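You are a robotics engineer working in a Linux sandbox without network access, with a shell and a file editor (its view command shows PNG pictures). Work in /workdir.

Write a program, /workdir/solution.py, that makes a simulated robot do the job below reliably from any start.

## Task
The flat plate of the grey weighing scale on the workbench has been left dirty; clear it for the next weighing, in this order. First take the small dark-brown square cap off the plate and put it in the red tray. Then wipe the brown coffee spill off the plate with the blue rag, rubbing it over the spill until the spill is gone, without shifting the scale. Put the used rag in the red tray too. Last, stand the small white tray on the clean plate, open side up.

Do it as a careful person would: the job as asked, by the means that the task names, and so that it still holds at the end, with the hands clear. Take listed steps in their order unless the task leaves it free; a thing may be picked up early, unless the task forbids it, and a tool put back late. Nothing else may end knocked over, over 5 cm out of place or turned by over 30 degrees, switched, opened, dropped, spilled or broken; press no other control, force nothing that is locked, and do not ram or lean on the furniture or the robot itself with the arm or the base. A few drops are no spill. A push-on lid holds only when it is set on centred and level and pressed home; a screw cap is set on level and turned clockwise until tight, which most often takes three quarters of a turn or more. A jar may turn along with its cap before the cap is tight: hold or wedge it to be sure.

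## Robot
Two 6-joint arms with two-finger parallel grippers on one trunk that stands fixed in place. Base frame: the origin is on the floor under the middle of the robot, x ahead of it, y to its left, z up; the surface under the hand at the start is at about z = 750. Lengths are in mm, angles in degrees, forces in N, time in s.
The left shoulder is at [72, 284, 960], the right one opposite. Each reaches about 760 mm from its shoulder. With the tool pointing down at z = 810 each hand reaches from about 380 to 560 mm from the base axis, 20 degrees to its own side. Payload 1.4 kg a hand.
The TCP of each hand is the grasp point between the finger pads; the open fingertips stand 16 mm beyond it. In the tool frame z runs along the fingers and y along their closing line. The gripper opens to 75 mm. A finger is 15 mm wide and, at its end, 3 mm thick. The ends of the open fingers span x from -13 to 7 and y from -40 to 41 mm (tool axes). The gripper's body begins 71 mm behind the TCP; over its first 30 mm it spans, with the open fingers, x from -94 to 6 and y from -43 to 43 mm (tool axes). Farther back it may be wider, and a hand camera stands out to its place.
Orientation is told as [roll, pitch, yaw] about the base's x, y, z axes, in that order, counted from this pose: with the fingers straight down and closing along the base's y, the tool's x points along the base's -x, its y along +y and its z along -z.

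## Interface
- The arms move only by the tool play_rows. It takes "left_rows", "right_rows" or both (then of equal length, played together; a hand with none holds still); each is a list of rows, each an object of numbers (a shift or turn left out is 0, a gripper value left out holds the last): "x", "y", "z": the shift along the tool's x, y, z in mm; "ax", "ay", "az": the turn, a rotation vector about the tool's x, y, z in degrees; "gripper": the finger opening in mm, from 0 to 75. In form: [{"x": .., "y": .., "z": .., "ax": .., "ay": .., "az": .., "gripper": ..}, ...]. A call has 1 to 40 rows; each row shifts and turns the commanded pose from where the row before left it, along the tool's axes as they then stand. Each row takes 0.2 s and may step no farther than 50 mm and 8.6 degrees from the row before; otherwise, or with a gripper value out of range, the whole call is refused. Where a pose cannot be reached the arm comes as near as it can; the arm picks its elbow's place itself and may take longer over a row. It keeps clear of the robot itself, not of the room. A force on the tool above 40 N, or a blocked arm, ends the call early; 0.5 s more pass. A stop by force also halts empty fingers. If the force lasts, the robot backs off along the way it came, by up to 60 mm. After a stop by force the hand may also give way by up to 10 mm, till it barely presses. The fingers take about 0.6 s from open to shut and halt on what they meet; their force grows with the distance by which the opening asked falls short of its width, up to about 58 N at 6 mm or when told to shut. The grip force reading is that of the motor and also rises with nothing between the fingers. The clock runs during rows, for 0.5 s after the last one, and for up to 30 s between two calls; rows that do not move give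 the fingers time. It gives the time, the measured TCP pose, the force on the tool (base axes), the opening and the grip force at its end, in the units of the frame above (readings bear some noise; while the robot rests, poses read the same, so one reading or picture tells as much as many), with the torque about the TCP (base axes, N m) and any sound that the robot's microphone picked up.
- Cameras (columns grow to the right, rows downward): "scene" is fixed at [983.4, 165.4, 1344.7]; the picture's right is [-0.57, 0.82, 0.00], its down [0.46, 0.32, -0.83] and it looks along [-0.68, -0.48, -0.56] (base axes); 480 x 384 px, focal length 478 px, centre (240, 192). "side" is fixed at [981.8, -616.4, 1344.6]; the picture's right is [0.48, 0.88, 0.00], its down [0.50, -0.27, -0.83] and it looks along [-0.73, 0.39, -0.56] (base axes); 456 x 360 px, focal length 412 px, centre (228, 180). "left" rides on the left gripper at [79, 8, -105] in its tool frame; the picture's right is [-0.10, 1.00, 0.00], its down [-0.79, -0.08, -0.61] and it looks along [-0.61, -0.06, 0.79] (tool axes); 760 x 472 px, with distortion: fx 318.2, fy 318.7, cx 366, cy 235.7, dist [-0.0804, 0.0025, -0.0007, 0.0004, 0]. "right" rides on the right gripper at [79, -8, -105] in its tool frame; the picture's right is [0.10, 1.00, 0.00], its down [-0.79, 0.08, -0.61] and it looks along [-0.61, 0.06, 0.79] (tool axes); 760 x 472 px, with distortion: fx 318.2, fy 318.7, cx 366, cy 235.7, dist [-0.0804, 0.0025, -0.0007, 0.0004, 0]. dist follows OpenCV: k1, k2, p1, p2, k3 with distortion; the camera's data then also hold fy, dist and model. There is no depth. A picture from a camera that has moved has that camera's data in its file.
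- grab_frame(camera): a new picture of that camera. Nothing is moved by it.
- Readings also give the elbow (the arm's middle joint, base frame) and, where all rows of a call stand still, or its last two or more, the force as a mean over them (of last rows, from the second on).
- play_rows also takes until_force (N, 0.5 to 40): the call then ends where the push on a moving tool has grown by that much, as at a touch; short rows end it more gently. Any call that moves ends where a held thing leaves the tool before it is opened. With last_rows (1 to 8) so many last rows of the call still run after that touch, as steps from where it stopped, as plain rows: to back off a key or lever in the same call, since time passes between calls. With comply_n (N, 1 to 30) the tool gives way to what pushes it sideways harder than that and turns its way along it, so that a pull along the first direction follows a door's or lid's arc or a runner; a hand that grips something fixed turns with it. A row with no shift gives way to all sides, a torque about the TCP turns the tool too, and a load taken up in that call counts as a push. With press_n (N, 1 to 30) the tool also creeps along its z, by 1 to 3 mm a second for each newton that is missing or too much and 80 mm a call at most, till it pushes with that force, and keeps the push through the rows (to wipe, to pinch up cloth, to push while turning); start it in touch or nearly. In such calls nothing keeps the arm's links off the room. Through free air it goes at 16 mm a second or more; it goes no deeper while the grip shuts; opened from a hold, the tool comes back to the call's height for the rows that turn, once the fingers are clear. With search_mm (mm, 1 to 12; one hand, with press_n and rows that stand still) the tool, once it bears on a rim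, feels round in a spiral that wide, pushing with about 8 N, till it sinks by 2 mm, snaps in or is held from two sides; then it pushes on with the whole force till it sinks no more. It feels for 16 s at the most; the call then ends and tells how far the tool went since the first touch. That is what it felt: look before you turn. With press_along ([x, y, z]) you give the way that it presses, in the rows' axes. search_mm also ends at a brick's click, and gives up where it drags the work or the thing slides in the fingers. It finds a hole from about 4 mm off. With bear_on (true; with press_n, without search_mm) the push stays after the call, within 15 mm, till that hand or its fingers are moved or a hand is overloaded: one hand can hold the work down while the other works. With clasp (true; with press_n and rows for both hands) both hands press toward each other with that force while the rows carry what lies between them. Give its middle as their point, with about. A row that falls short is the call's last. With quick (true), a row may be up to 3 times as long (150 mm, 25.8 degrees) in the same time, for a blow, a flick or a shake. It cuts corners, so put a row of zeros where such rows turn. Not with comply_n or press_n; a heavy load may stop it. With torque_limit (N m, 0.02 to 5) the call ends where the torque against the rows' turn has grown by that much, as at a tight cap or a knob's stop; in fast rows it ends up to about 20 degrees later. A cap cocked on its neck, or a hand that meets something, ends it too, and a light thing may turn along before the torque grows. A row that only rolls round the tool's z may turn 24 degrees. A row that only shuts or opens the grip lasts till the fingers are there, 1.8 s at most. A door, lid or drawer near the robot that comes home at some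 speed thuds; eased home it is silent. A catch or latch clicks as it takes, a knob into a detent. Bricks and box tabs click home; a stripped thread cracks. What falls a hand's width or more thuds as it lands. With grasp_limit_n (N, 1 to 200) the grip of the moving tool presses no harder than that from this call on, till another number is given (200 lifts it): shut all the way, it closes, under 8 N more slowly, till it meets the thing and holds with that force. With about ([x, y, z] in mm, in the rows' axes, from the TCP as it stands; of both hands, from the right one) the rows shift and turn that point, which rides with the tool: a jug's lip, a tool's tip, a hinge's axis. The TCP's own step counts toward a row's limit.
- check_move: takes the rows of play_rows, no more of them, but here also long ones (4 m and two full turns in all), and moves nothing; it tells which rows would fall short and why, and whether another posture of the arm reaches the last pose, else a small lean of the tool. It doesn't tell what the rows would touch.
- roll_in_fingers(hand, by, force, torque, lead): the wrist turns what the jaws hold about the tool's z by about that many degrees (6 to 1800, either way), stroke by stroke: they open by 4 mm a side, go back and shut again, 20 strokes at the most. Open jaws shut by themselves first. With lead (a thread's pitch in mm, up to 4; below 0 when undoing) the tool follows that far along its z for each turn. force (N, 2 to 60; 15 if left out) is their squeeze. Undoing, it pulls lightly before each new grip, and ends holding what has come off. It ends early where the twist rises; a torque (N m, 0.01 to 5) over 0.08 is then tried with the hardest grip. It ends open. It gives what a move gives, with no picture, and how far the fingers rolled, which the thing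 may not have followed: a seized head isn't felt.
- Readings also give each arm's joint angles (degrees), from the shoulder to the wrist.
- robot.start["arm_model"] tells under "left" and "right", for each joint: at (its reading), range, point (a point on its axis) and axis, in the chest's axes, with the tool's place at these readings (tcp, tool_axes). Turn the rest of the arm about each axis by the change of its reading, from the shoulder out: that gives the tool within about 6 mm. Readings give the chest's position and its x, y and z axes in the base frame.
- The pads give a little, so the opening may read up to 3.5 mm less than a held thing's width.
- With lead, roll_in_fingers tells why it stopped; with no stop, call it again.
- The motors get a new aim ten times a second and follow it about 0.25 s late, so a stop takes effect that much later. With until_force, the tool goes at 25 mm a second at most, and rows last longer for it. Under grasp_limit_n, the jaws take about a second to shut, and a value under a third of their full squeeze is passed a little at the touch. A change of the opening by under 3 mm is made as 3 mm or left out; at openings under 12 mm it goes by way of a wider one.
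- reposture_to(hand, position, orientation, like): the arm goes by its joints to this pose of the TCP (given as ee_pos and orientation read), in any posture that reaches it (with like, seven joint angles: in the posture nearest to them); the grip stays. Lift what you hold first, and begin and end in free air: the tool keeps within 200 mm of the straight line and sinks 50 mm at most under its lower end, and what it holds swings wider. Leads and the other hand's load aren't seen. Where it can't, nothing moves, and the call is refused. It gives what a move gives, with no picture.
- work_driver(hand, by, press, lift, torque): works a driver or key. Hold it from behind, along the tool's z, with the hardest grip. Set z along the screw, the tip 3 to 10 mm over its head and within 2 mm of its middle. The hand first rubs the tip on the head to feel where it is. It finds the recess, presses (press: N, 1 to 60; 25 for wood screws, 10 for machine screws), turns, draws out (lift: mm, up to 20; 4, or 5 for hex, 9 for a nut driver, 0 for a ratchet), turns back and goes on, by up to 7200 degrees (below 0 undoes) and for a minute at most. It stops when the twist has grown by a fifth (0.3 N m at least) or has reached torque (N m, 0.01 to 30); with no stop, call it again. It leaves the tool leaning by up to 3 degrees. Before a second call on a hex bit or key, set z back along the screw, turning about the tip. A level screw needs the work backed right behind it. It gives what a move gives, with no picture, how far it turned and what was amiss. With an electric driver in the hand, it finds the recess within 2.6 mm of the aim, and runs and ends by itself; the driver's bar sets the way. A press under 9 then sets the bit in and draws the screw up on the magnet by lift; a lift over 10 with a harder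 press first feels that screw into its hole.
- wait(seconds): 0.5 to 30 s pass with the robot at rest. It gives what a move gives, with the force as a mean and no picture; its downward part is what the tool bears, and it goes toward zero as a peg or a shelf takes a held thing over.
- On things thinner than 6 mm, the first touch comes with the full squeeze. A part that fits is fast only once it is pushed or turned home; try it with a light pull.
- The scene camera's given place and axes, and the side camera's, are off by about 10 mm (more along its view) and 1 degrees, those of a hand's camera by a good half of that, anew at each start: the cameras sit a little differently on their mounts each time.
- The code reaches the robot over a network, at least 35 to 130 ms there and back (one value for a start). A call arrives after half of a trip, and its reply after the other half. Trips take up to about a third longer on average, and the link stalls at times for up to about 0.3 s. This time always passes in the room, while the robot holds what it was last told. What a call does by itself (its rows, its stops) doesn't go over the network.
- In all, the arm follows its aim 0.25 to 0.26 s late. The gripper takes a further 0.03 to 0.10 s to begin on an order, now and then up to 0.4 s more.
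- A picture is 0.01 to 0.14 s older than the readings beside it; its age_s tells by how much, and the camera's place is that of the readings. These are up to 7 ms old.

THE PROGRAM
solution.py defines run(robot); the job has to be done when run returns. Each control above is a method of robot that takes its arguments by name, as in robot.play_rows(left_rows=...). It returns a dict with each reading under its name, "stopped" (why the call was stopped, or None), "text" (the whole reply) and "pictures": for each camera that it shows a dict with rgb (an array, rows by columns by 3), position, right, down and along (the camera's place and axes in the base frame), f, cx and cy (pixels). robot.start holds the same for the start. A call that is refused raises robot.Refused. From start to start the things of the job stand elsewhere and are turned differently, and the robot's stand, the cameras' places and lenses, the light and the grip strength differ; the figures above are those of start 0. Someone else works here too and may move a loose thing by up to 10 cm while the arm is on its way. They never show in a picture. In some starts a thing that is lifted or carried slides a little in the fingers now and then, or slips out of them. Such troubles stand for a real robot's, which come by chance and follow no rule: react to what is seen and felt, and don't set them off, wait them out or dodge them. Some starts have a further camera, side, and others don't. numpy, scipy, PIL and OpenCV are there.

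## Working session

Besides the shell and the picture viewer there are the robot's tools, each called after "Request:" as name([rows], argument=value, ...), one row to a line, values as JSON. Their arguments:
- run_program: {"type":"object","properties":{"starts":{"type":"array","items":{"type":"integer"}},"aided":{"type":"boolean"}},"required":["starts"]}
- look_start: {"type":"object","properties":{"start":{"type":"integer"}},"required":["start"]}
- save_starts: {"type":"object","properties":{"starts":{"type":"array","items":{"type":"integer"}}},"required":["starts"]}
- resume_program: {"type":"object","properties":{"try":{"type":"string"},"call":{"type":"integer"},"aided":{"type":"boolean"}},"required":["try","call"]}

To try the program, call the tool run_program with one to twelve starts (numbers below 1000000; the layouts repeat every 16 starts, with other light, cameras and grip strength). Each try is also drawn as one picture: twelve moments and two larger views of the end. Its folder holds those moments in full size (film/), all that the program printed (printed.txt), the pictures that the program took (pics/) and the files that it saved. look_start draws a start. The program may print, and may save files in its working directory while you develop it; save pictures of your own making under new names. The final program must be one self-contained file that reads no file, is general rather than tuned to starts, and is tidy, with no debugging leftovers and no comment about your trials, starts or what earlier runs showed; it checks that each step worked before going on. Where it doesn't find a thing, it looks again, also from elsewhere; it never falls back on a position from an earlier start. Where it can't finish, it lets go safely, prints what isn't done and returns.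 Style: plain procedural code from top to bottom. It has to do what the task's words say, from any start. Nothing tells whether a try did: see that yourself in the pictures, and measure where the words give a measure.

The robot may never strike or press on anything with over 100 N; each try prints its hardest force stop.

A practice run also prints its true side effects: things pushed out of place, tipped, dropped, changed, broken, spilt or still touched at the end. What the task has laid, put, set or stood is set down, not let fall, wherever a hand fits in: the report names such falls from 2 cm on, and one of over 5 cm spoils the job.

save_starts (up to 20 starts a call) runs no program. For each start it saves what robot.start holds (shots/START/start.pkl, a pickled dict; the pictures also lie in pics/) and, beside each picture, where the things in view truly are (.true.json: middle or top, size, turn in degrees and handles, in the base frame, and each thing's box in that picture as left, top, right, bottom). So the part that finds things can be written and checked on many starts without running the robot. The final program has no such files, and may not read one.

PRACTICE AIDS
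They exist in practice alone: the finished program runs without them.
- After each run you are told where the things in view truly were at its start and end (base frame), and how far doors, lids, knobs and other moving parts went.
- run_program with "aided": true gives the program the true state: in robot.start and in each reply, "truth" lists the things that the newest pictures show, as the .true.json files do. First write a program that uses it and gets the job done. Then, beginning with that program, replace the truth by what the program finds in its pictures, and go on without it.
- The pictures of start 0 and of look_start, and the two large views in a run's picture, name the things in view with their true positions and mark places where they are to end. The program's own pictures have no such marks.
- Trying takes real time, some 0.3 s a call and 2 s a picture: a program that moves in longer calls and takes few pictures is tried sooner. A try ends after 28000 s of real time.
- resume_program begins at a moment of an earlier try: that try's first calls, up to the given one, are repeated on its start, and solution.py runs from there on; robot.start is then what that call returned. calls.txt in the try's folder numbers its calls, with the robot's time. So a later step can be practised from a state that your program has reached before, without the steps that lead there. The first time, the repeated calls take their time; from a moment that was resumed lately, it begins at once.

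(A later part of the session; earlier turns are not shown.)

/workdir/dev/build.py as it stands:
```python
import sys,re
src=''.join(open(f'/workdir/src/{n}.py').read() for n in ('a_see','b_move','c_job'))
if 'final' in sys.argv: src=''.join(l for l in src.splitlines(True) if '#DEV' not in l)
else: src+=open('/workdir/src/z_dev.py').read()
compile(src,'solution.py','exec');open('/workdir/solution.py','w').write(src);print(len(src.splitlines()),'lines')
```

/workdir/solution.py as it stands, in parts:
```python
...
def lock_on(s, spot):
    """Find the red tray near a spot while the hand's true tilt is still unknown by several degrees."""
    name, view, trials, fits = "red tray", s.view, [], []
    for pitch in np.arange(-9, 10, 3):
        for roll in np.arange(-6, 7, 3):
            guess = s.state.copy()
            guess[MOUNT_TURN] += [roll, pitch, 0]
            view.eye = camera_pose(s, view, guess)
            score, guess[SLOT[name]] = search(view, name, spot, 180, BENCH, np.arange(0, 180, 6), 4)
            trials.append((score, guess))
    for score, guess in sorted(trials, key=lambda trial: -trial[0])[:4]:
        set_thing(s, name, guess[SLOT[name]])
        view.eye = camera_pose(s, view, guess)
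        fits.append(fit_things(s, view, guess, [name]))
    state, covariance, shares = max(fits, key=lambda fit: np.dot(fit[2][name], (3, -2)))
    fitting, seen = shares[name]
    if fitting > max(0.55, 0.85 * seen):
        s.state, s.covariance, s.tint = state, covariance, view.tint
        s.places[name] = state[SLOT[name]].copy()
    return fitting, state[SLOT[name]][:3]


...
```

```bash
cd /workdir && sed -n 520,1000p solution.py
```

```text
def look(s, *wanted):
    """Take a picture and bring the estimate up to date.  Gives the names of the things that it shows."""
    view = take_view(s)
    for name in s.places.keys() & {"red tray", "white tray"}:
        loosen(s, SLOT[name], [3, 3, 0, 0, 0, 1.5])
    found = {name: search_thing(s, view, name, name in wanted) for name in SLOT if name != s.held}
    found = {name: result for name, result in found.items() if result}
    before = s.state, s.covariance
    while found:
        s.state, s.covariance = before[0].copy(), before[1].copy()
        guess = s.state.copy()
        for name, (pose, new) in found.items():
            guess[SLOT[name]] = pose
            if new:
                set_thing(s, name, pose, name != "white tray" or stands_level(s, pose))
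        view.eye = camera_pose(s, view, guess)
        state, covariance, shares = fit_things(s, view, guess, found)
        doubtful = [name for name, (fitting, seen) in shares.items() if fitting < max(0.12, 0.5 * seen)]
        if not doubtful:
            s.state, s.covariance, s.shares = state, covariance, shares
            s.places.update({name: state[SLOT[name]].copy() for name in SLOT if name in found or name in s.places})
            break
        del found[min(doubtful, key=lambda name: shares[name][0])]
    else:
        s.state, s.covariance = before
    view.eye = camera_pose(s, view, s.state)
    return set(found)


def stands_level(s, pose):
    """Whether the white tray is wholly on the scale or wholly off it."""
    on_scale = inside("scale", s.places["scale"], to_base(pose, outline(105, 60, 0, 15)[0]))
    return on_scale.all() or not on_scale.any()


def see_cap(s):
    """The cap's pose in the newest picture, on whatever it stands; None if it isn't there.

    Its sides look like its top, so its outline is matched a little lower down."""
    middle, best_score, best = s.places.get("cap", s.guesses.get("cap", s.places["scale"])), 0.2, None
    for foot in (PLATE, BENCH + 2):
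        score, pose = search(s.view, "cap", middle, 200, foot - 5, np.arange(0, 180, 15), 2)
        below = ground(s, pose[None, :3])[0]
        if abs(below - foot) < 9 and score > best_score:
            best_score, best = score, search(s.view, "cap", pose, 8, below - 5, np.arange(0, 180, 4), 0.75)[1]
            best[2] = below
    return best


def largest_patch(mask):
    count, labels, stats, _ = cv2.connectedComponentsWithStats(mask.astype(np.uint8))
    return labels == (1 + np.argmax(stats[1:, cv2.CC_STAT_AREA]) if count > 1 else -1)


def full_view(s):
    """The newest picture with the rag and what is held left in."""
    return SimpleNamespace(**{**vars(s.view), "planes": s.view.with_loose})


def blue_patch(s, middle, span, z):
    """The points of the largest blue patch that the newest picture shows at a height."""
    points = grid(middle, span, 2, z)
    colours = sample(full_view(s), points)
    return points[largest_patch(cv2.GaussianBlur(np.nan_to_num(likeness("blue", colours)), (0, 0), 1.5) > 0.5)]


def see_rag(s):
    """The rag's pose in the newest picture, flat or crumpled; None if it isn't there."""
    last = s.places.get("rag")
    blue = blue_patch(s, *((s.guesses.get("rag", s.middle), 300) if last is None else (last, 230)), BENCH + 10)
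    if len(blue) < 400:
        return None
    score, pose = search(full_view(s), "rag", blue.mean(axis=0), 80, BENCH, np.arange(0, 90, 3), 2)
    seen = visible_share(full_view(s), marks_of("rag", pose))
    if score > max(0.25 if last is None else 0.12, 0.45 * seen):
        return pose
    if last is not None and np.sum(np.linalg.norm(blue[:, :2] - last[:2], axis=1) < 25) > 200:
        return last
    along = np.linalg.svd(blue - blue.mean(axis=0), full_matrices=False)[2][0]
    return np.r_[blue.mean(axis=0)[:2], ground(s, blue.mean(axis=0)[None])[0], 0, 0, bearing(along)]


def locate(s, name):
    """Look for a thing from where the hand is.  Gives its pose, or None."""
    if name in SLOT:
        return s.places[name] if name in look(s, name) else None
    look(s)
    pose = see_cap(s) if name == "cap" else see_rag(s)
    if pose is not None:
        s.places[name] = pose
    return pose


def see_brown(s, points):
    """How much browner than the plate a square grid of its points is; NaN where they can't be judged."""
    points = to_base(s.places["scale"], points)
    colours = sample(s.view, points)
    glare = cv2.remap(s.view.picture["rgb"], project(s.view, points).astype(np.float32), None, cv2.INTER_LINEAR)
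    seen = np.isfinite(colours[..., 0]) & (glare.max(axis=2) < 245)
    if seen.mean() < 0.15:
        return np.full(seen.shape, np.nan)
    brown = colours[..., 1] - colours[..., 2]
    brown = np.where(seen, np.clip(brown - np.median(brown[seen]), -0.1, 0.1), 0)
    return np.where(seen, cv2.GaussianBlur(brown, (0, 0), 2.5), np.nan)


# ---------------------------------------------------------------- planning

def grip_axes(yaw, lean):
    """The hand pointing down, leaning about its closing line (above 0: fingers toward the camera's side)."""
    return turn([0, 0, yaw]) @ turn([0, lean, 0]) @ DOWN


def tips_at(point, axes, depth):
    """The hand pose that has the middle of the fingers, so far from their ends, at a point."""
    return point - axes @ [-3, 0, 16 - depth], axes


def shifted(pose, shift):
    return pose[0] + shift, pose[1]


def backed(pose, distance):
    return shifted(pose, -distance * pose[1][:, 2])


def shoulder(s):
    return np.array(s.reading["chest position"]) + np.multiply(s.arm["point"][0], [1, 1, 0])


def polar(s, pose):
    """A hand pose as distance and bearing from the shoulder, height, twist of the wrist, and lean."""
    offset, yaw = pose[0] - shoulder(s), bearing(pose[1][:, 1]) - 90
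    lean = turn_vector(turn([0, 0, -yaw]) @ pose[1] @ DOWN)
    return np.r_[np.hypot(*offset[:2]), bearing(offset), offset[2], wrap(yaw - bearing(offset)), lean]


def arc(s, start, goal, bulge, hump):
    """Hand poses on an arc round the shoulder, bowed outward and upward."""
    start, goal = polar(s, start), polar(s, goal)
    change = np.abs(goal - start)
    length = np.linalg.norm([change[0], np.radians(change[1]) * start[0], change[2]]) + bulge + hump
    poses = []
    for t in np.linspace(0, 1, 2 + min(int(max(length / 35, change[3] / 15, change[4:].max() / 8)), 17))[1:]:
        radius, azimuth, height, twist, *lean = start + t * (goal - start)
        bow = np.sin(np.pi * t)
        poses.append((shoulder(s) + (radius + bulge * bow) * heading(azimuth) + (height + hump * bow) * UP,
                      turn([0, 0, azimuth + twist]) @ turn(lean) @ DOWN))
    return poses


def as_read(s, poses):
    """What the arm would read at these true poses."""
    (position, axes), (read_position, read_axes) = hand_pose(s), read_pose(s)
    return [(p + read_position - position, read_axes @ axes.T @ a) for p, a in poses]


def astray(s, points):
    """How far some points lie outside the lanes from the shoulder to the scale and the red tray."""
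    points = (points - shoulder(s))[:, :2]
    lanes = [place[:2] - shoulder(s)[:2] for place in (s.middle, s.places.get("red tray", s.middle))]
    return np.min([np.linalg.norm(points - np.clip(points @ lane / (lane @ lane), 0, 1)[:, None] * lane, axis=1)
                   for lane in lanes], axis=0) - 210


def exposure(s, pose):
    """How deep the hand reaches into the room low down outside the work area, where anything may stand."""
    corners = BULK @ pose[1].T + pose[0]
    beyond = np.linalg.norm(corners[:, :2] - s.places.get("scale", s.middle)[:2], axis=1) - WORK_RADIUS
    return max(0, np.min([beyond, astray(s, corners), BENCH + 175 - corners[:, 2]], axis=0).max())


def strain(s, pose):
    """A cost for coming near the end of reach, the wrist's stops, the shoulder, unknown ground or an obstacle."""
    position, axes = pose
    wrist = position - axes @ [45, 0, 166] - shoulder(s)
    slope = np.arctan2(axes[2, 2], axes[:, 2] @ heading(bearing(wrist)))
    out, up = np.hypot(*wrist[:2]) - 20 - 74 * np.cos(slope), wrist[2] - 74 * np.sin(slope)
    stretch = np.hypot(out, up)
    forearm = np.arctan2(up, out) - np.arccos(np.clip((stretch ** 2 - 6192) / (504 * stretch), -1, 1))
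    corners = BULK @ axes.T + position
    excess = [(stretch - 480) / 12, (np.degrees(forearm - slope) - 88) / 4, (abs(polar(s, pose)[3]) - 95) / 7,
              (100 - np.linalg.norm((corners - shoulder(s))[:, :2], axis=1).min()) / 15, astray(s, corners).max() / 30,
              (12 - np.linalg.norm(corners - np.clip(corners, *BEAM), axis=1).min()) / 3]
    excess += [4 - np.linalg.norm(corners - BULK @ a.T - p, axis=1).max() / 20 for p, a in s.bumps]
    return np.sum(np.maximum(excess, 0) ** 2)


def clearance(s, pose, gap):
    """The least height of the hand over bench, scale and trays; below 0 also when it is in the beam."""
    finger = FINGER + [0, gap / 2, 0]
    points = np.concatenate([finger, finger * [1, -1, 1], BULK]) @ pose[1].T + pose[0]
    return -99 if in_beam(points) else np.min(points[:, 2] - ground(s, points, 5))


def in_beam(points):
    return np.all((points > BEAM[0]) & (points < BEAM[1]), axis=1).any()


def load_clear(s, pose):
    if s.load is None:
        return True
    points = s.load @ pose[1].T + pose[0]
    return not in_beam(points) and np.min(points[:, 2] - ground(s, points, 5)) > 5


def rows_through(start, poses, step, angle):
    """Rows that lead the hand from one pose through some others."""
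    (position, axes), rows = start, []
    for goal, goal_axes in poses:
        spin = turn_vector(axes.T @ goal_axes)
        count = 1 + int(max(np.linalg.norm(goal - position) / step, np.linalg.norm(spin) / angle))
        for _ in range(count):
            row = np.r_[(goal - position) @ axes, spin] / count
            rows.append(dict(zip(("x", "y", "z", "ax", "ay", "az"), row.tolist())))
            axes = axes @ turn(spin / count)
        position = goal
    return rows


def route(s, poses, room):
    """A free way to the first of some poses, if the arm can go through them all with room to spare."""
    start, gap = hand_pose(s), s.reading[s.hand + "_finger_gap"]
    nudges = [shifted(pose, room * heading(angle)) for pose in poses[1:3] for angle in (180, 90, -90, 0)]
    daring = max(exposure(s, start), exposure(s, poses[0])) + 8
    for bulge, hump in ((0, 0), (60, 0), (0, 40), (120, 0), (70, 40), (180, 0), (60, 90)):
        way = arc(s, start, poses[0], bulge, hump)
        if not all(clearance(s, pose, gap) > 8 and load_clear(s, pose) and exposure(s, pose) < daring
                   for pose in way[:-1]):
            continue
        rows = rows_through((read_pose(s)[0], s.commanded), as_read(s, way + poses[1:]) + poses[:2] + nudges, 999, 999)
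        answer = s.robot.check_move(**{s.hand + "_rows": rows})["text"]
        if "fall short" not in answer:
            return way
        if int(re.search(r"\d+", answer).group()) >= len(way):
            break
    return None


def cheapest(options):
    """Options in the order of their cost, without the hopeless ones."""
    return sorted([option for option in options if option[0] < 90], key=lambda option: option[0])


def plan(s, options):
    """Of some options, each a cost and a list of hand poses, the cheapest that works, and the way there."""
    options = cheapest([(cost + max(strain(s, pose) for pose in as_read(s, poses))
                         + max(exposure(s, pose) for pose in poses) ** 2 / 5, poses) for cost, poses in options])
    options = options[:16] + [option for option in options[16:64] if option[0] < options[0][0] + 15]
    for first in range(0, len(options), 16):
        for room in (12, 0) if len(options[first][1]) > 1 else (0,):
            for cost, poses in options[first:first + 16]:
                way = route(s, poses, room)
                if way:
                    return way, poses
    raise OutOfReach("no way to reach the place")


# ---------------------------------------------------------------- moving

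def off_by(s, pose):
    """How far the hand is from a pose, in mm or degrees, whichever is more."""
    position, axes = hand_pose(s)
    return max(np.linalg.norm(pose[0] - position), np.linalg.norm(turn_vector(axes.T @ pose[1])))


def play(s, poses, step, rest, gap, options):
    """Play the rows for a move, up to the first call in which something is amiss."""
    position, axes = hand_pose(s)
    aims = [(p, s.commanded @ axes.T @ a) for p, a in poses]
    rows = rows_through((position, s.commanded), aims, step, 7) + [{} for _ in range(rest)]
    if gap is not None:
        rows[0]["gripper"] = gap
    for first in range(0, len(rows), 40):
        s.reading = s.robot.play_rows(**{s.hand + "_rows": rows[first:first + 40]}, **options)
        if s.reading["stopped"] or "out of reach" in s.reading["text"]:
            s.commanded = read_pose(s)[1]
            return False
    s.commanded = aims[-1][1] if poses else s.commanded
    return True


def touched(s):
    """Whether the last call was stopped, or the arm's links bore on something in it."""
    forces = re.findall(r"leant on \D*(\d+) N", s.reading["text"])
    return bool(s.reading["stopped"]) or any(int(force) > 6 for force in forces)


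def move(s, poses=(), step=25, rest=0, gap=None, **options):
    """Lead the hand through some true poses and rest for some rows.  Tells whether the arm went all the way.

    If the arm meets something, it goes back the way it came.  From then on, and outside the work area, it is wary."""
    start, was_free, travels = hand_pose(s), not touched(s), len(poses) > 0 and "press_n" not in options
    risky, wary = s.bumps or any(exposure(s, pose) > 0 for pose in poses), {"until_force": 20}
    arrived = play(s, poses, step, rest, gap, wary if travels and risky else options)
    stopped = s.reading["stopped"]
    if stopped and "left the tool" in stopped:
        raise Setback(stopped)
    if stopped or (was_free and touched(s)):
        s.bumps.append(hand_pose(s))
        if travels and was_free:
            passed = poses[:np.argmin([off_by(s, pose) for pose in poses])]
            play(s, [*passed[::-1], start], step, 0, None, wary)
        raise Setback(stopped or "the arm brushes against something")
    if travels and not arrived and off_by(s, poses[-1]) > 25:
        s.bumps.append(poses[-1])
        raise OutOfReach("the arm cannot get any farther")
    return arrived


def settle(s, pose, within=2.0):
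    """Go to a pose close by and work off the joints' friction; ease off if the hand is held back."""
    pushed = np.zeros(3)
    for count in range(5):
        if off_by(s, pose) < within or not move(s, [pose], step=15):
            return
        position, axes = hand_pose(s)
        pushed += pose[0] - position
        if count > 0 and np.linalg.norm(pose[0] - position) > 15:
            s.bumps.append(pose)
            move(s, [(position - pushed, axes)], step=15)
            raise Setback("something is in the way")


def follow(s, way):
    stride = 4 if s.load is None else 2
    for first in range(0, len(way), stride):
        move(s, way[first:first + stride])
    settle(s, way[-1], 5)


def grip(s, gap, force=200):
    move(s, rest=1, gap=gap, grasp_limit_n=force)
    return s.reading[s.hand + "_finger_gap"]


def pressing(s, force):
    return {"press_n": force, "press_along": (-UP @ read_pose(s)[1]).tolist()}


def touch_down(s, force):
    """Sink until the hand, or what it holds, bears on something."""
    for _ in range(8):
        height = hand_pose(s)[0][2]
        move(s, rest=6, **pressing(s, force))
        if height - hand_pose(s)[0][2] < 6:
            return


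def view_from(s, points, lowest=890):
    """Take the hand to where its camera sees some points well, if there is such a place."""
    middle, here, options = points.mean(axis=0), hand_pose(s), []
    for twist in (-100, -70, -35, 0, 35, 70, 100):
        yaw = bearing(middle - shoulder(s)) + twist
        for lean in (-20, 0, 15):
            axes = grip_axes(yaw, lean)
            for ahead in (-120, -70, -20, 30):
                for aside in (-150, -100, -50, 0, 50, 100, 150):
                    for height in (lowest, lowest + 40, lowest + 80):
                        position = np.r_[(middle + ahead * heading(yaw) + aside * heading(yaw + 90))[:2], height]
                        eye = position + axes @ s.view.mount[0], axes @ s.view.mount[1]
                        share = visible_share(SimpleNamespace(**{**vars(s.view), "eye": eye}), points)
                        distance = np.linalg.norm(eye[0] - middle)
                        cost = (distance ** 2 / (eye[0][2] - middle[2]) / 200
                                + np.linalg.norm(position - here[0]) / 400 + abs(twist) / 200)
                        if share > 0.25 and abs(polar(s, (position, axes))[1]) < 115:
                            options.append((share, cost, [(position, axes)]))
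    most = max([0.5] + [share for share, _, _ in options])
    options = cheapest([(cost - 12 * share / most, poses) for share, cost, poses in options])[:500]
    try:
        follow(s, plan(s, [option for option in options if clearance(s, option[1][0], 75) > 20])[0])
    except OutOfReach:
        return False
    return True


def disc(middle, radius):
    """Points over a disc at the height of the plate."""
    return np.array([[*middle[:2], PLATE] + r * radius * heading(a) for r in (0.5, 1) for a in range(0, 360, 20)])


# ---------------------------------------------------------------- finding

def first_guesses(robot):
    """Rough places of the things, from the pictures of the start.  The spill gives away a half hidden scale."""
    views = [make_view(picture) for picture in robot.start["pictures"].values()]
    guesses, middle, span = {}, (300, 0), 650
    for name, least in (("red tray", 0.1), ("scale", 0.36), ("spill", 0.45), ("white tray", 0.6), ("rag", 0.2)):
        yaws, foot = np.arange(0, SYMMETRY[name], 6), PLATE if name == "spill" else BENCH
        score, pose = max((search(view, name, middle, span, foot, yaws, 3 + span // 300) for view in views),
                          key=lambda result: result[0])
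        if score > least:
            guesses.setdefault("scale" if name == "spill" else name, pose)
            middle, span = guesses.get("scale", pose), 340
    return guesses


def ring(middle, radius, first=0):
    return [np.r_[middle[:2], BENCH] + radius * heading(first + angle) for angle in (0, 60, -60, 120, -120, 180)]


def take_over(s, hand):
    """Move the other hand aside and go on with this one."""
    other, side = ("left", 1) if hand == "right" else ("right", -1)
    start_estimate(s, other)
    aside = np.array(s.robot.start[other + "_ee_pos"], float)
    aside[1] = side * max(side * aside[1], 180)
    s.middle = aside
    if np.linalg.norm(aside - hand_pose(s)[0]) > 20:
        follow(s, plan(s, [(0, [(aside, grip_axes(0, 0))])])[0])
    start_estimate(s, hand)
    s.brightest, s.seated = take_view(s).picture["rgb"], False


def survey(s):
    """Start afresh: choose the arm, lock its camera on to the red tray, and find the scale."""
    s.hand, s.guesses = None, s.guesses | s.places
    spots = [s.guesses[name][:3] for name in ("red tray", "scale") if name in s.guesses]
    spots += ring(spots[0], 150) if spots else []
    spots += [np.array([x, y, BENCH]) for y in (-200, 200, -450, 450) for x in (300, 520)]
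    for spot in spots:
        for _ in range(3):
            hand = "left" if s.guesses.get("scale", spot)[1] > 0 else "right"
            if hand != s.hand:
                take_over(s, hand)
            s.middle = s.guesses.get("scale", spot)[:3]
            if not view_from(s, disc(spot, 125), 930):
                break
            view = take_view(s)
            s.brightest = np.maximum(s.brightest, view.picture["rgb"])
            s.seated = s.seated or seat_camera(s, view, s.brightest)
            share, spot = lock_on(s, spot)
            if "red tray" in s.places and s.seated:
                s.middle = find_scale(s)[:3]
                return
            if share < 0.3:
                break
    raise Setback("the red tray is not to be found")


def find(s, name):
    """See a thing, going to its last known place and then round about if need be."""
    pose, last = locate(s, name), s.places.get(name, s.guesses.get(name))
    middle, radius = s.places.get("scale", s.places["red tray"]), np.hypot(*SIZE[name][:2]) / 2 + 25
    spots = [] if last is None else [last[:3]] + ring(last, 100)
    spots += [middle[:3]] * (name == "cap") + ring(middle, 220, bearing(middle[:2] - s.places["red tray"][:2]))
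    for count, spot in enumerate(spots):
        if pose is None and view_from(s, disc(spot, radius)):
            if count > 0 and name in ("cap", "rag", "white tray"):
                s.places.pop(name, None)
            pose = locate(s, name)
    if pose is None:
        raise Setback(f"the {name} is not to be found")
    return pose


def find_scale(s):
    """One corner does not tell which way the scale stands, so look again from where more of it is seen."""
    scale = find(s, "scale")
    for lowest in (890, 910, 930):
        fitting, seen = s.shares["scale"]
        if fitting > max(0.33, 0.78 * seen):
            break
        view_from(s, marks_of("scale", scale), lowest)
        scale = find(s, "scale")
    return scale


def follow_thing(name, poses, before, after):
    """Hand poses moved along with a thing, and how far the thing's corners have gone."""
    spin = turn([0, 0, wrap(after[5] - before[5], SYMMETRY[name])])
    spin = turn([after[3], after[4], 0]) @ spin @ turn([before[3], before[4], 0]).T
    swing = np.radians(np.linalg.norm(turn_vector(spin))) * SIZE[name][0] / 2
    distance = np.linalg.norm(after[:3] - before[:3]) + swing
    return [(after[:3] + spin @ (p - before[:3]), spin @ a) for p, a in poses], distance


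def approach(s, name, options):
    """Go to the first pose of the best option at a thing, and aim the rest anew from there."""
    pose = find(s, name)
    for _ in range(4):
```

```bash
cd /workdir && sed -n 1000,1458p solution.py
```

```text
    for _ in range(4):
        way, poses = plan(s, options(s, pose))
        follow(s, way)
        seen = find(s, name)
        poses, distance = follow_thing(name, poses, pose, seen)
        if distance < 25:
            if np.linalg.norm(hand_pose(s)[0] - poses[0][0]) > 30:
                follow(s, plan(s, [(0, poses)])[0])
            return poses
        pose = seen
    raise Setback(f"the {name} does not stay put")


def close_in(s, name, poses):
    """Go down from the first pose to the second, looking on the way whether the thing is still there."""
    for share in (0.0, 0.55, 1.0):
        pose = s.places[name]
        settle(s, (poses[0][0] + share * (poses[1][0] - poses[0][0]), poses[1][1]), 3)
        seen = locate(s, name) if share else pose
        if seen is None and visible_share(full_view(s), marks_of(name, pose)) > 0.25:
            raise Setback(f"the {name} has gone")
        poses, distance = follow_thing(name, poses, pose, pose if seen is None else seen)
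        if distance > (30 if name == "rag" else 15):
            raise Setback(f"the {name} has moved")
    settle(s, poses[1])
    return poses


# ---------------------------------------------------------------- holding

def take_hold(s, name):
    """Note where a thing sits in the hand."""
    (position, axes), pose = hand_pose(s), s.places[name]
    if s.held is None:
        s.taken_at = position, axes
    s.held, s.in_hand = name, ((pose[:3] - position) @ axes, axes.T @ thing_axes(pose))
    rim = outline(*SIZE[name][:2], 12 if name == "white tray" else 0, 15)[0]
    s.load = None if name == "rag" else (to_base(pose, np.r_[rim, rim + SIZE[name][2] * UP]) - position) @ axes
    del s.places[name]


def held_pose(s):
    """The pose of the thing in the hand."""
    position, axes = hand_pose(s)
    axes, position = axes @ s.in_hand[1], position + axes @ s.in_hand[0]
    yaw = bearing(axes[:, 0])
    return np.r_[position, turn_vector(axes @ turn([0, 0, -yaw]))[:2], yaw]


def hand_for(s, point, yaw):
    """The hand pose that has the thing in the hand level at a point."""
    axes = turn([0, 0, yaw]) @ s.in_hand[1].T
    return point - axes @ s.in_hand[0], axes


def let_go(s, gap):
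    """Open the fingers and draw them back."""
    name, pose = s.held, held_pose(s)
    pose[2:5] = ground(s, pose[None, :3])[0], 0, 0
    s.held, s.load, s.guesses[name] = None, None, pose
    if name in SLOT:
        s.places[name] = pose
        set_thing(s, name, pose, stands_level(s, pose))
    grip(s, gap)
    start = hand_pose(s)
    for distance in (25, 65):
        settle(s, backed(start, distance), 6)
    grip(s, 75)


def still_held(s):
    least, most = (18, 45) if s.held == "cap" else (0.3, 15)
    return least < s.reading[s.hand + "_finger_gap"] < most and s.reading[s.hand + "_grip_force"] > 2


def put_back(s):
    """Set the held thing down where it was taken from; if there is no way, then where the hand is."""
    position, axes = hand_pose(s)
    try:
        follow(s, plan(s, [(0, [(np.r_[s.taken_at[0][:2], position[2]], s.taken_at[1])])])[0])
        pose = s.taken_at
    except OutOfReach:
        pose = np.r_[position[:2], ground(s, position[None], 30)[0] + 25], axes
    settle(s, shifted(pose, 8 * UP), 5)
    touch_down(s, 3)


def recover(s):
    """After a setback: set down what is still held, and lift the hand clear."""
    for attempt in range(3):
        try:
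            if s.held:
                if still_held(s) and attempt < 2:
                    put_back(s)
                let_go(s, min(s.reading[s.hand + "_finger_gap"] + 20, 75))
            if hand_pose(s)[0][2] < BENCH + 80:
                settle(s, backed(hand_pose(s), 55), 8)
            grip(s, 75)
            return
        except (Setback, s.robot.Refused) as setback:
            print("While drawing back:", setback)


# ---------------------------------------------------------------- the cap

def cap_grasps(s, cap):
    """Across two opposite sides."""
    options = []
    for yaw in cap[5] + np.arange(0, 360, 90):
        for lean in (0, 12, 22, -12, -24):
            pose = tips_at(cap[:3] + 15 * UP, grip_axes(yaw, lean), 7)
            lifted = shifted(pose, (BENCH + 52 - cap[2]) * UP)
            cost = abs(lean) / 15 + abs(polar(s, pose)[3]) / 90 + max(0, 2 - clearance(s, pose, 56))
            options.append((cost, [backed(pose, 65), pose, lifted]))
    return options


def cap_places(s, tray):
    """By a long wall of the red tray, which leaves the middle free for the rag."""
    options = []
    for x, y in ((0, 22), (0, -22), (25, 22), (25, -22), (-25, 22), (-25, -22), (0, 0), (35, 0), (-35, 0)):
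        for yaw in tray[5] + np.arange(0, 360, 45):
            pose = hand_for(s, to_base(tray, [x, y, 11]), yaw)
            cost = (abs(x) / 40 + (y == 0) + abs(wrap(yaw - tray[5], 90)) / 45 + abs(polar(s, pose)[3]) / 120
                    + max(0, 2 - clearance(s, pose, 56)))
            options.append((cost, [shifted(pose, 41 * UP), pose, backed(pose, 60)]))
    return options


def clear_cap(s):
    """Put the cap in the red tray."""
    for name in ("red tray", "cap"):
        find(s, name)
    if not inside("red tray", s.places["red tray"], s.places["cap"][:3], 10):
        poses = approach(s, "cap", cap_grasps)
        grip(s, 56)
        poses = close_in(s, "cap", poses)
        take_hold(s, "cap")
        grip(s, 0, 20)
        settle(s, poses[2], 4)
        if not still_held(s):
            raise Setback("the cap is not in the fingers")
        poses = approach(s, "red tray", cap_places)
        for pose in poses[:2]:
            settle(s, pose, 3)
        touch_down(s, 2)
        let_go(s, s.reading[s.hand + "_finger_gap"] + 16)
    if not inside("red tray", s.places["red tray"], find(s, "cap")[:3], 10):
        raise Setback("the cap is not in the red tray")
    s.cap_in_tray = to_thing(s.places["red tray"], s.places["cap"][:3])


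# ---------------------------------------------------------------- the spill and the rag

def find_stain(s, middle, radius, least):
    """Middle and radius of the largest stain within a circle on the plate, in the scale's frame; None if clean."""
    points = grid(PAN, 70, 1, SIZE["scale"][2])
    within, brown = np.linalg.norm(points[..., :2] - middle[:2], axis=2) < radius, np.full(points.shape[:2], np.nan)
    for _ in range(3):
        unseen = points[within & np.isnan(brown)]
        if len(unseen) < 0.15 * within.sum():
            break
        look(s)
        hide_held_rag(s)
        view_from(s, to_base(s.places["scale"], unseen[::1 + len(unseen) // 80]), 900)
        if "scale" not in look(s, "scale", "white tray"):
            find(s, "scale")
        hide_held_rag(s)
        brown = np.fmin(brown, see_brown(s, points))
    stain = points[largest_patch(within & (brown > least))]
    if len(stain) < 40:
        return None
    centre, extent = cv2.minEnclosingCircle(stain[:, :2].astype(np.float32))
    return np.r_[centre, SIZE["scale"][2]], extent


def rag_grasps(s, rag):
    """Near the middle, with the fingers closing along an edge."""
    options = []
    for yaw in rag[5] + np.arange(0, 360, 90):
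        for ahead in (0, 12, 24, -12, -24, 40, -40):
            for lean in (0, 10, -10):
                pose = tips_at(rag[:3] + ahead * heading(yaw) + 16 * UP, grip_axes(yaw, lean), 0)
                cost = (abs(ahead) / 15 + abs(lean) / 8 + abs(polar(s, pose)[3]) / 60
                        + max(0, 12 - clearance(s, pose, 60)))
                options.append((cost, [backed(pose, 60), pose, (np.r_[pose[0][:2], RAG_HEIGHT], pose[1])]))
    return options


def pick_rag(s):
    """Press the open fingers on the rag and pinch it up."""
    poses = approach(s, "rag", rag_grasps)
    grip(s, 60)
    poses = close_in(s, "rag", poses)
    touch_down(s, 5)
    take_hold(s, "rag")
    move(s, rest=6, gap=0, grasp_limit_n=200, **pressing(s, 5))
    settle(s, poses[2], 8)
    if not still_held(s):
        raise Setback("the rag is not in the fingers")


def beside_beam(points, room):
    """Points of the plate, kept so far in front of the robot's beam."""
    return np.c_[np.maximum(points[:, 0], BEAM[1, 0] + room), points[:, 1:]]


def wipe_poses(s, scale):
    """Over the spill, on its middle and round its edge."""
    middle, options = to_base(scale, s.spill[0]), []
    rim = np.array([middle + (s.spill[1] + 4) * heading(angle) for angle in (0, 90, -90, 135, -135, 180)])
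    for room in (8, 16, 24, 32):
        points = beside_beam(np.r_[[middle], rim], room)
        for twist in range(-90, 91, 30):
            for lean in (0, 12, 22, 32, -12):
                axes = grip_axes(bearing(middle - shoulder(s)) + twist, lean)
                poses = [tips_at(point + 12 * UP, axes, 0) for point in points]
                over = backed(poses[0], (RAG_HEIGHT - poses[0][0][2]) / -axes[2, 2])
                cost = (abs(twist) / 90 + abs(lean) / 10 + (points[-1, 0] - rim[-1, 0]) / 5
                        + 9 * (min(clearance(s, pose, 0) for pose in poses) < 0))
                options.append((cost, [over, *poses]))
        if rim[-1, 0] > BEAM[1, 0] + 32:
            break
    return options


def wipe(s):
    """Rub the rag over the spill, in strokes one way and then across."""
    over, pose, *rim = approach(s, "scale", wipe_poses)
    settle(s, pose, 4)
    touch_down(s, 4)
    position, axes = hand_pose(s)
    middle, radius, strokes = to_base(s.places["scale"], s.spill[0]), max(s.spill[1], 15) + 6, []
    for along in (heading(90), heading(0)):
        for k, offset in enumerate(np.linspace(-0.9, 0.9, 2 + int(radius / 7))):
            half = (-1) ** k * np.sqrt(1.1 - offset ** 2) * along
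            strokes += [middle + radius * (offset * np.cross(along, UP) + end) for end in (half, -half)]
    path = [tips_at(point, axes, 0)[0] for point in strokes]
    path = [(np.array([max(x, rim[-1][0][0]), y, position[2]]), axes) for x, y, _ in path]
    move(s, path, step=14, **pressing(s, 4))
    settle(s, backed(hand_pose(s), 30), 10)
    settle(s, over, 10)
    if not still_held(s):
        raise Setback("the rag has slipped out")


def rag_places(s, tray):
    """The rag hangs as a strip along the hand's x axis; that goes along the tray, beside the cap."""
    options, aside = [], -10 * np.sign(s.cap_in_tray[1])
    for yaw in tray[5] + np.arange(0, 360, 90):
        for lean in (0, 12, 22, -12):
            point = to_base(tray, [0, aside, 22]) + s.in_hand[0][0] * heading(yaw)
            pose = tips_at(point, grip_axes(yaw, lean), 0)
            over = backed(pose, (RAG_HEIGHT - pose[0][2]) / -pose[1][2, 2])
            cost = abs(wrap(yaw - tray[5], 180)) / 10 + abs(lean) / 10 + max(0, 6 - clearance(s, pose, 22))
            options.append((cost, [over, pose]))
    return options


def stow_rag(s):
    over, pose = approach(s, "red tray", rag_places)
    settle(s, over, 4)
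    for share in (0.5, 1):
        settle(s, (over[0] + share * (pose[0] - over[0]), pose[1]), 3)
    let_go(s, 20)


def rag_stowed(s):
    """Whether the rag lies within the red tray."""
    view_from(s, disc(s.places["red tray"], 100))
    tray = find(s, "red tray")
    blue = blue_patch(s, tray, 200, BENCH + SIZE["red tray"][2])
    outside = np.sum(~inside("red tray", tray, blue, -3))
    return len(blue) > 300 and outside < 0.1 * len(blue)


def wipe_spill(s):
    """Wipe until no trace of the spill is seen, and then once more."""
    for _ in range(4):
        wipe(s)
        if find_stain(s, s.spill[0], s.spill[1] + 3, 0.03) is None:
            break
    wipe(s)
    s.wiped = True


def clean_plate(s):
    """Wipe the spill off, then put the rag in the red tray."""
    stain = find_stain(s, PAN, 70, 0.07)
    if stain:
        s.spill, s.wiped = s.spill if s.spill and not s.wiped else stain, False
    if s.spill is None:
        raise Setback("the spill is not to be found")
    if s.wiped and rag_stowed(s):
        return
    pick_rag(s)
    if not s.wiped:
        wipe_spill(s)
    stow_rag(s)
    if not rag_stowed(s):
        raise Setback("the rag is not in the red tray")
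    if find_stain(s, PAN, 70, 0.07):
        raise Setback("the plate is still stained")


# ---------------------------------------------------------------- the white tray

def way_out(s, tray, reluctance=1.5):
    """A shift of the white tray toward the scale, out from under the robot's beam and clear of the scale."""
    rim, scale = to_base(tray, outline(141, 96, 20, 15)[0]), s.places["scale"]
    shifts = [length * heading(angle) for length in (0, 20, 40, 60, 80) for angle in range(0, 360, 20)]
    free = [shift for shift in shifts if not under_beam(rim + shift).any()
            and (tray[2] > BENCH + 9 or not shift.any() or not inside("scale", scale, rim + shift).any())]
    return min(free, default=np.zeros(3),
               key=lambda shift: reluctance * np.linalg.norm(shift) + np.linalg.norm(tray[:3] + shift - scale[:3]))


def tray_grasps(s, tray):
    """The tray is wider than the gripper opens, so it is taken by a wall, and then lifted higher than the plate."""
    walls = [((x, side * 38.5, 0), 0) for x in (-36, -18, 0, 18, 36) for side in (-1, 1)]
    walls += [((side * 61, y, 0), 90) for y in (-14, -7, 0, 7, 14) for side in (-1, 1)]
    options, shift = [], way_out(s, tray) + (PLATE + 28 - tray[2]) * UP
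    for point, along in walls:
        for yaw in (along, along + 180):
            for lean in (0, 12, 22, -12, -22, -32):
                corner = 10 * np.sin(np.radians(abs(lean)))
                pose = tips_at(to_base(tray, point + (6.5 + corner) * UP), thing_axes(tray) @ grip_axes(yaw, lean), 0)
                cost = (np.linalg.norm(point) / 15 + abs(lean) / 15 + abs(polar(s, pose)[3]) / 120
                        + max(0, 2 - clearance(s, pose, 30)))
                options.append((cost, [backed(pose, 65), pose, shifted(pose, shift)]))
    return options


def tray_hooks(s, tray):
    """The shut fingers dip into the white tray, leaning toward where it is to go, and draw it there."""
    options, shift = [], way_out(s, tray, 0.5)
    along = heading(bearing(shift))
    points = to_base(tray, np.concatenate([outline(125 - 2 * k, 80 - 2 * k, 0, 18)[0] for k in (14, 20, 26, 32)]))
    for point in points[(points - tray[:3]) @ along > 0]:
        ahead, aside = (point - tray[:3]) @ along, np.cross(point - tray[:3], along)[2]
        for veer in (0, 30, -30):
            for lean in (10, 20, 28, 36):
                for side in (-90, 90):
                    yaw = bearing(shift) + veer
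                    pose = tips_at(point + 10 * UP, turn(lean * heading(yaw + 90)) @ grip_axes(yaw + side, 0), 0)
                    end = shifted(pose, shift + 8 * along)
                    if clearance(s, pose, 0) > 1 and clearance(s, shifted(end, 20 * UP), 0) > 1:
                        cost = lean / 12 + abs(veer) / 30 + abs(aside) / 12 - ahead / 15
                        options.append((cost, [backed(pose, 60), pose, end]))
    return options


def draw_tray(s):
    """Draw the white tray over the bench to where it can be picked up."""
    grip(s, 0, 10)
    _, start, end = close_in(s, "white tray", approach(s, "white tray", tray_hooks))
    shift = end[0] - start[0]
    for share in (0.25, 0.5, 0.75, 1, 0.9):
        settle(s, shifted(start, share * shift), 5)
    s.places["white tray"][:2] += shift[:2]
    set_thing(s, "white tray", s.places["white tray"])
    settle(s, backed(hand_pose(s), 50), 6)
    grip(s, 30)


def tray_places(s, scale):
    """On the middle of the pan and square with it, unless the robot's beam is in the way."""
    options = []
    for away in (0, 7, 14):
        for yaw in scale[5] + np.arange(0, 360, 15):
            pose = hand_for(s, to_base(scale, PAN + (SIZE["scale"][2] + 11) * UP) + [away, 0, 0], yaw)
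            over = shifted(pose, 16 * UP)
            cost = (away / 7 + abs(wrap(yaw - scale[5], 90)) / 30 + abs(polar(s, pose)[3]) / 120
                    + 20 * (not load_clear(s, shifted(over, [-5, 0, 0]))) + 20 * (clearance(s, pose, 30) < 4))
            options.append((cost, [over, pose, backed(pose, 60)]))
    return options


def check_tray_in_hand(s):
    """See how the white tray sits in the fingers now.  It can slide and swing only in the plane of the pads."""
    look(s)
    view, (shift, spin), spread, fits = full_view(s), s.in_hand, np.array([7, 2, 3, 1, 5, 1.5]), []

    def slid(slide):
        s.in_hand = slide[:3] + turn(slide[3:]) @ shift, turn(slide[3:]) @ spin
        return held_pose(s)

    def misfit(slide):
        return np.r_[np.arcsinh(edge_misfit(edges, view.eye, slid(slide))), slide / spread]

    for slide in [np.array([x, 0, 0, 0, swing, 0.0]) for x in (0, 8, -8) for swing in (0, 4, -4, 8, -8)]:
        for reach in (9, 6, 4):
            edges = match_edges(view, "white tray", slid(slide), reach)
            slide = least_squares(misfit, slide).x
        fitting = np.sum(np.abs(edge_misfit(edges, view.eye, slid(slide))) < 1)
        fits.append((fitting - np.sum((slide / spread) ** 2), fitting / max(edges.seen.sum(), 30), slide))
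    _, share, slide = max(fits, key=lambda fit: fit[0])
    s.places["white tray"] = slid(slide)
    take_hold(s, "white tray")
    if share < 0.55:
        raise Setback("the white tray is not in the fingers as it should be")


def tray_placed(s):
    tray, scale = s.places["white tray"], s.places["scale"]
    return np.linalg.norm(to_thing(scale, tray[:3]) - PAN - SIZE["scale"][2] * UP) < 22


def place_tray(s):
    """Stand the white tray on the plate."""
    find(s, "white tray")
    if not tray_placed(s):
        grip(s, 30)
        try:
            poses = approach(s, "white tray", tray_grasps)
        except OutOfReach:
            draw_tray(s)
            poses = approach(s, "white tray", tray_grasps)
        _, pose, lifted = close_in(s, "white tray", poses)
        take_hold(s, "white tray")
        grip(s, 0, 40)
        settle(s, (np.r_[lifted[0][:2], pose[0][2] + 4], pose[1]), 8)
        settle(s, lifted, 8)
        check_tray_in_hand(s)
        follow(s, plan(s, tray_places(s, s.places["scale"]))[0])
        check_tray_in_hand(s)
        way, poses = plan(s, tray_places(s, s.places["scale"]))
        follow(s, way)
        settle(s, poses[1], 3)
        touch_down(s, 2)
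        let_go(s, 26)
    view_from(s, disc(s.places["scale"], 120))
    if not (look(s, "scale", "white tray") >= {"scale", "white tray"} and tray_placed(s)):
        raise Setback("the white tray is not on the plate")


# ---------------------------------------------------------------- the job

def run(robot):
    """Do the steps in their order, each with several tries."""
    s = SimpleNamespace(robot=robot, reading=robot.start, places={}, held=None, spill=None, wiped=False, bumps=[])
    s.guesses = first_guesses(robot)
    steps = [(survey, "find the scale"), (clear_cap, "put the cap in the red tray"),
             (clean_plate, "wipe the plate and put the rag in the red tray"),
             (place_tray, "stand the white tray on the plate")]
    for index, (step, task) in enumerate(steps):
        for attempt in range(TRIES):
            try:
                if index > 0 and (attempt == 3 or "scale" not in s.places):
                    survey(s)
                step(s)
                break
            except (Setback, robot.Refused, np.linalg.LinAlgError) as setback:
                print(f"Setback while trying to {task}: {setback}")
                recover(s)
        else:
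            print("Not done:", "; ".join(task for _, task in steps[index:]))
            return
    print("Done: cap and rag are in the red tray, and the white tray stands on the clean plate.")
```

```bash
cd /workdir && sed -i 's/name, view, trials, fits = /name, view, matches, fits = /; s/trials.append((score, guess))/matches.append((score, guess))/; s/sorted(trials, key=lambda trial: -trial\[0\])/sorted(matches, key=lambda match: -match[0])/' src/*.py && python3 dev/build.py final && grep -n -i "trial" solution.py; sed -n 440,455p solution.py; python3 -c "import ast;ast.parse(open('/workdir/solution.py').read());print('ok')"; md5sum solution.py; cp solution.py dev/final_v1.py
```

```text
1458 lines
def lock_on(s, spot):
    """Find the red tray near a spot while the hand's true tilt is still unknown by several degrees."""
    name, view, matches, fits = "red tray", s.view, [], []
    for pitch in np.arange(-9, 10, 3):
        for roll in np.arange(-6, 7, 3):
            guess = s.state.copy()
            guess[MOUNT_TURN] += [roll, pitch, 0]
            view.eye = camera_pose(s, view, guess)
            score, guess[SLOT[name]] = search(view, name, spot, 180, BENCH, np.arange(0, 180, 6), 4)
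            matches.append((score, guess))
    for score, guess in sorted(matches, key=lambda match: -match[0])[:4]:
        set_thing(s, name, guess[SLOT[name]])
        view.eye = camera_pose(s, view, guess)
        fits.append(fit_things(s, view, guess, [name]))
    state, covariance, shares = max(fits, key=lambda fit: np.dot(fit[2][name], (3, -2)))
    fitting, seen = shares[name]
ok
f5b2bcf0d38457e4381314385563f8ec  solution.py
```

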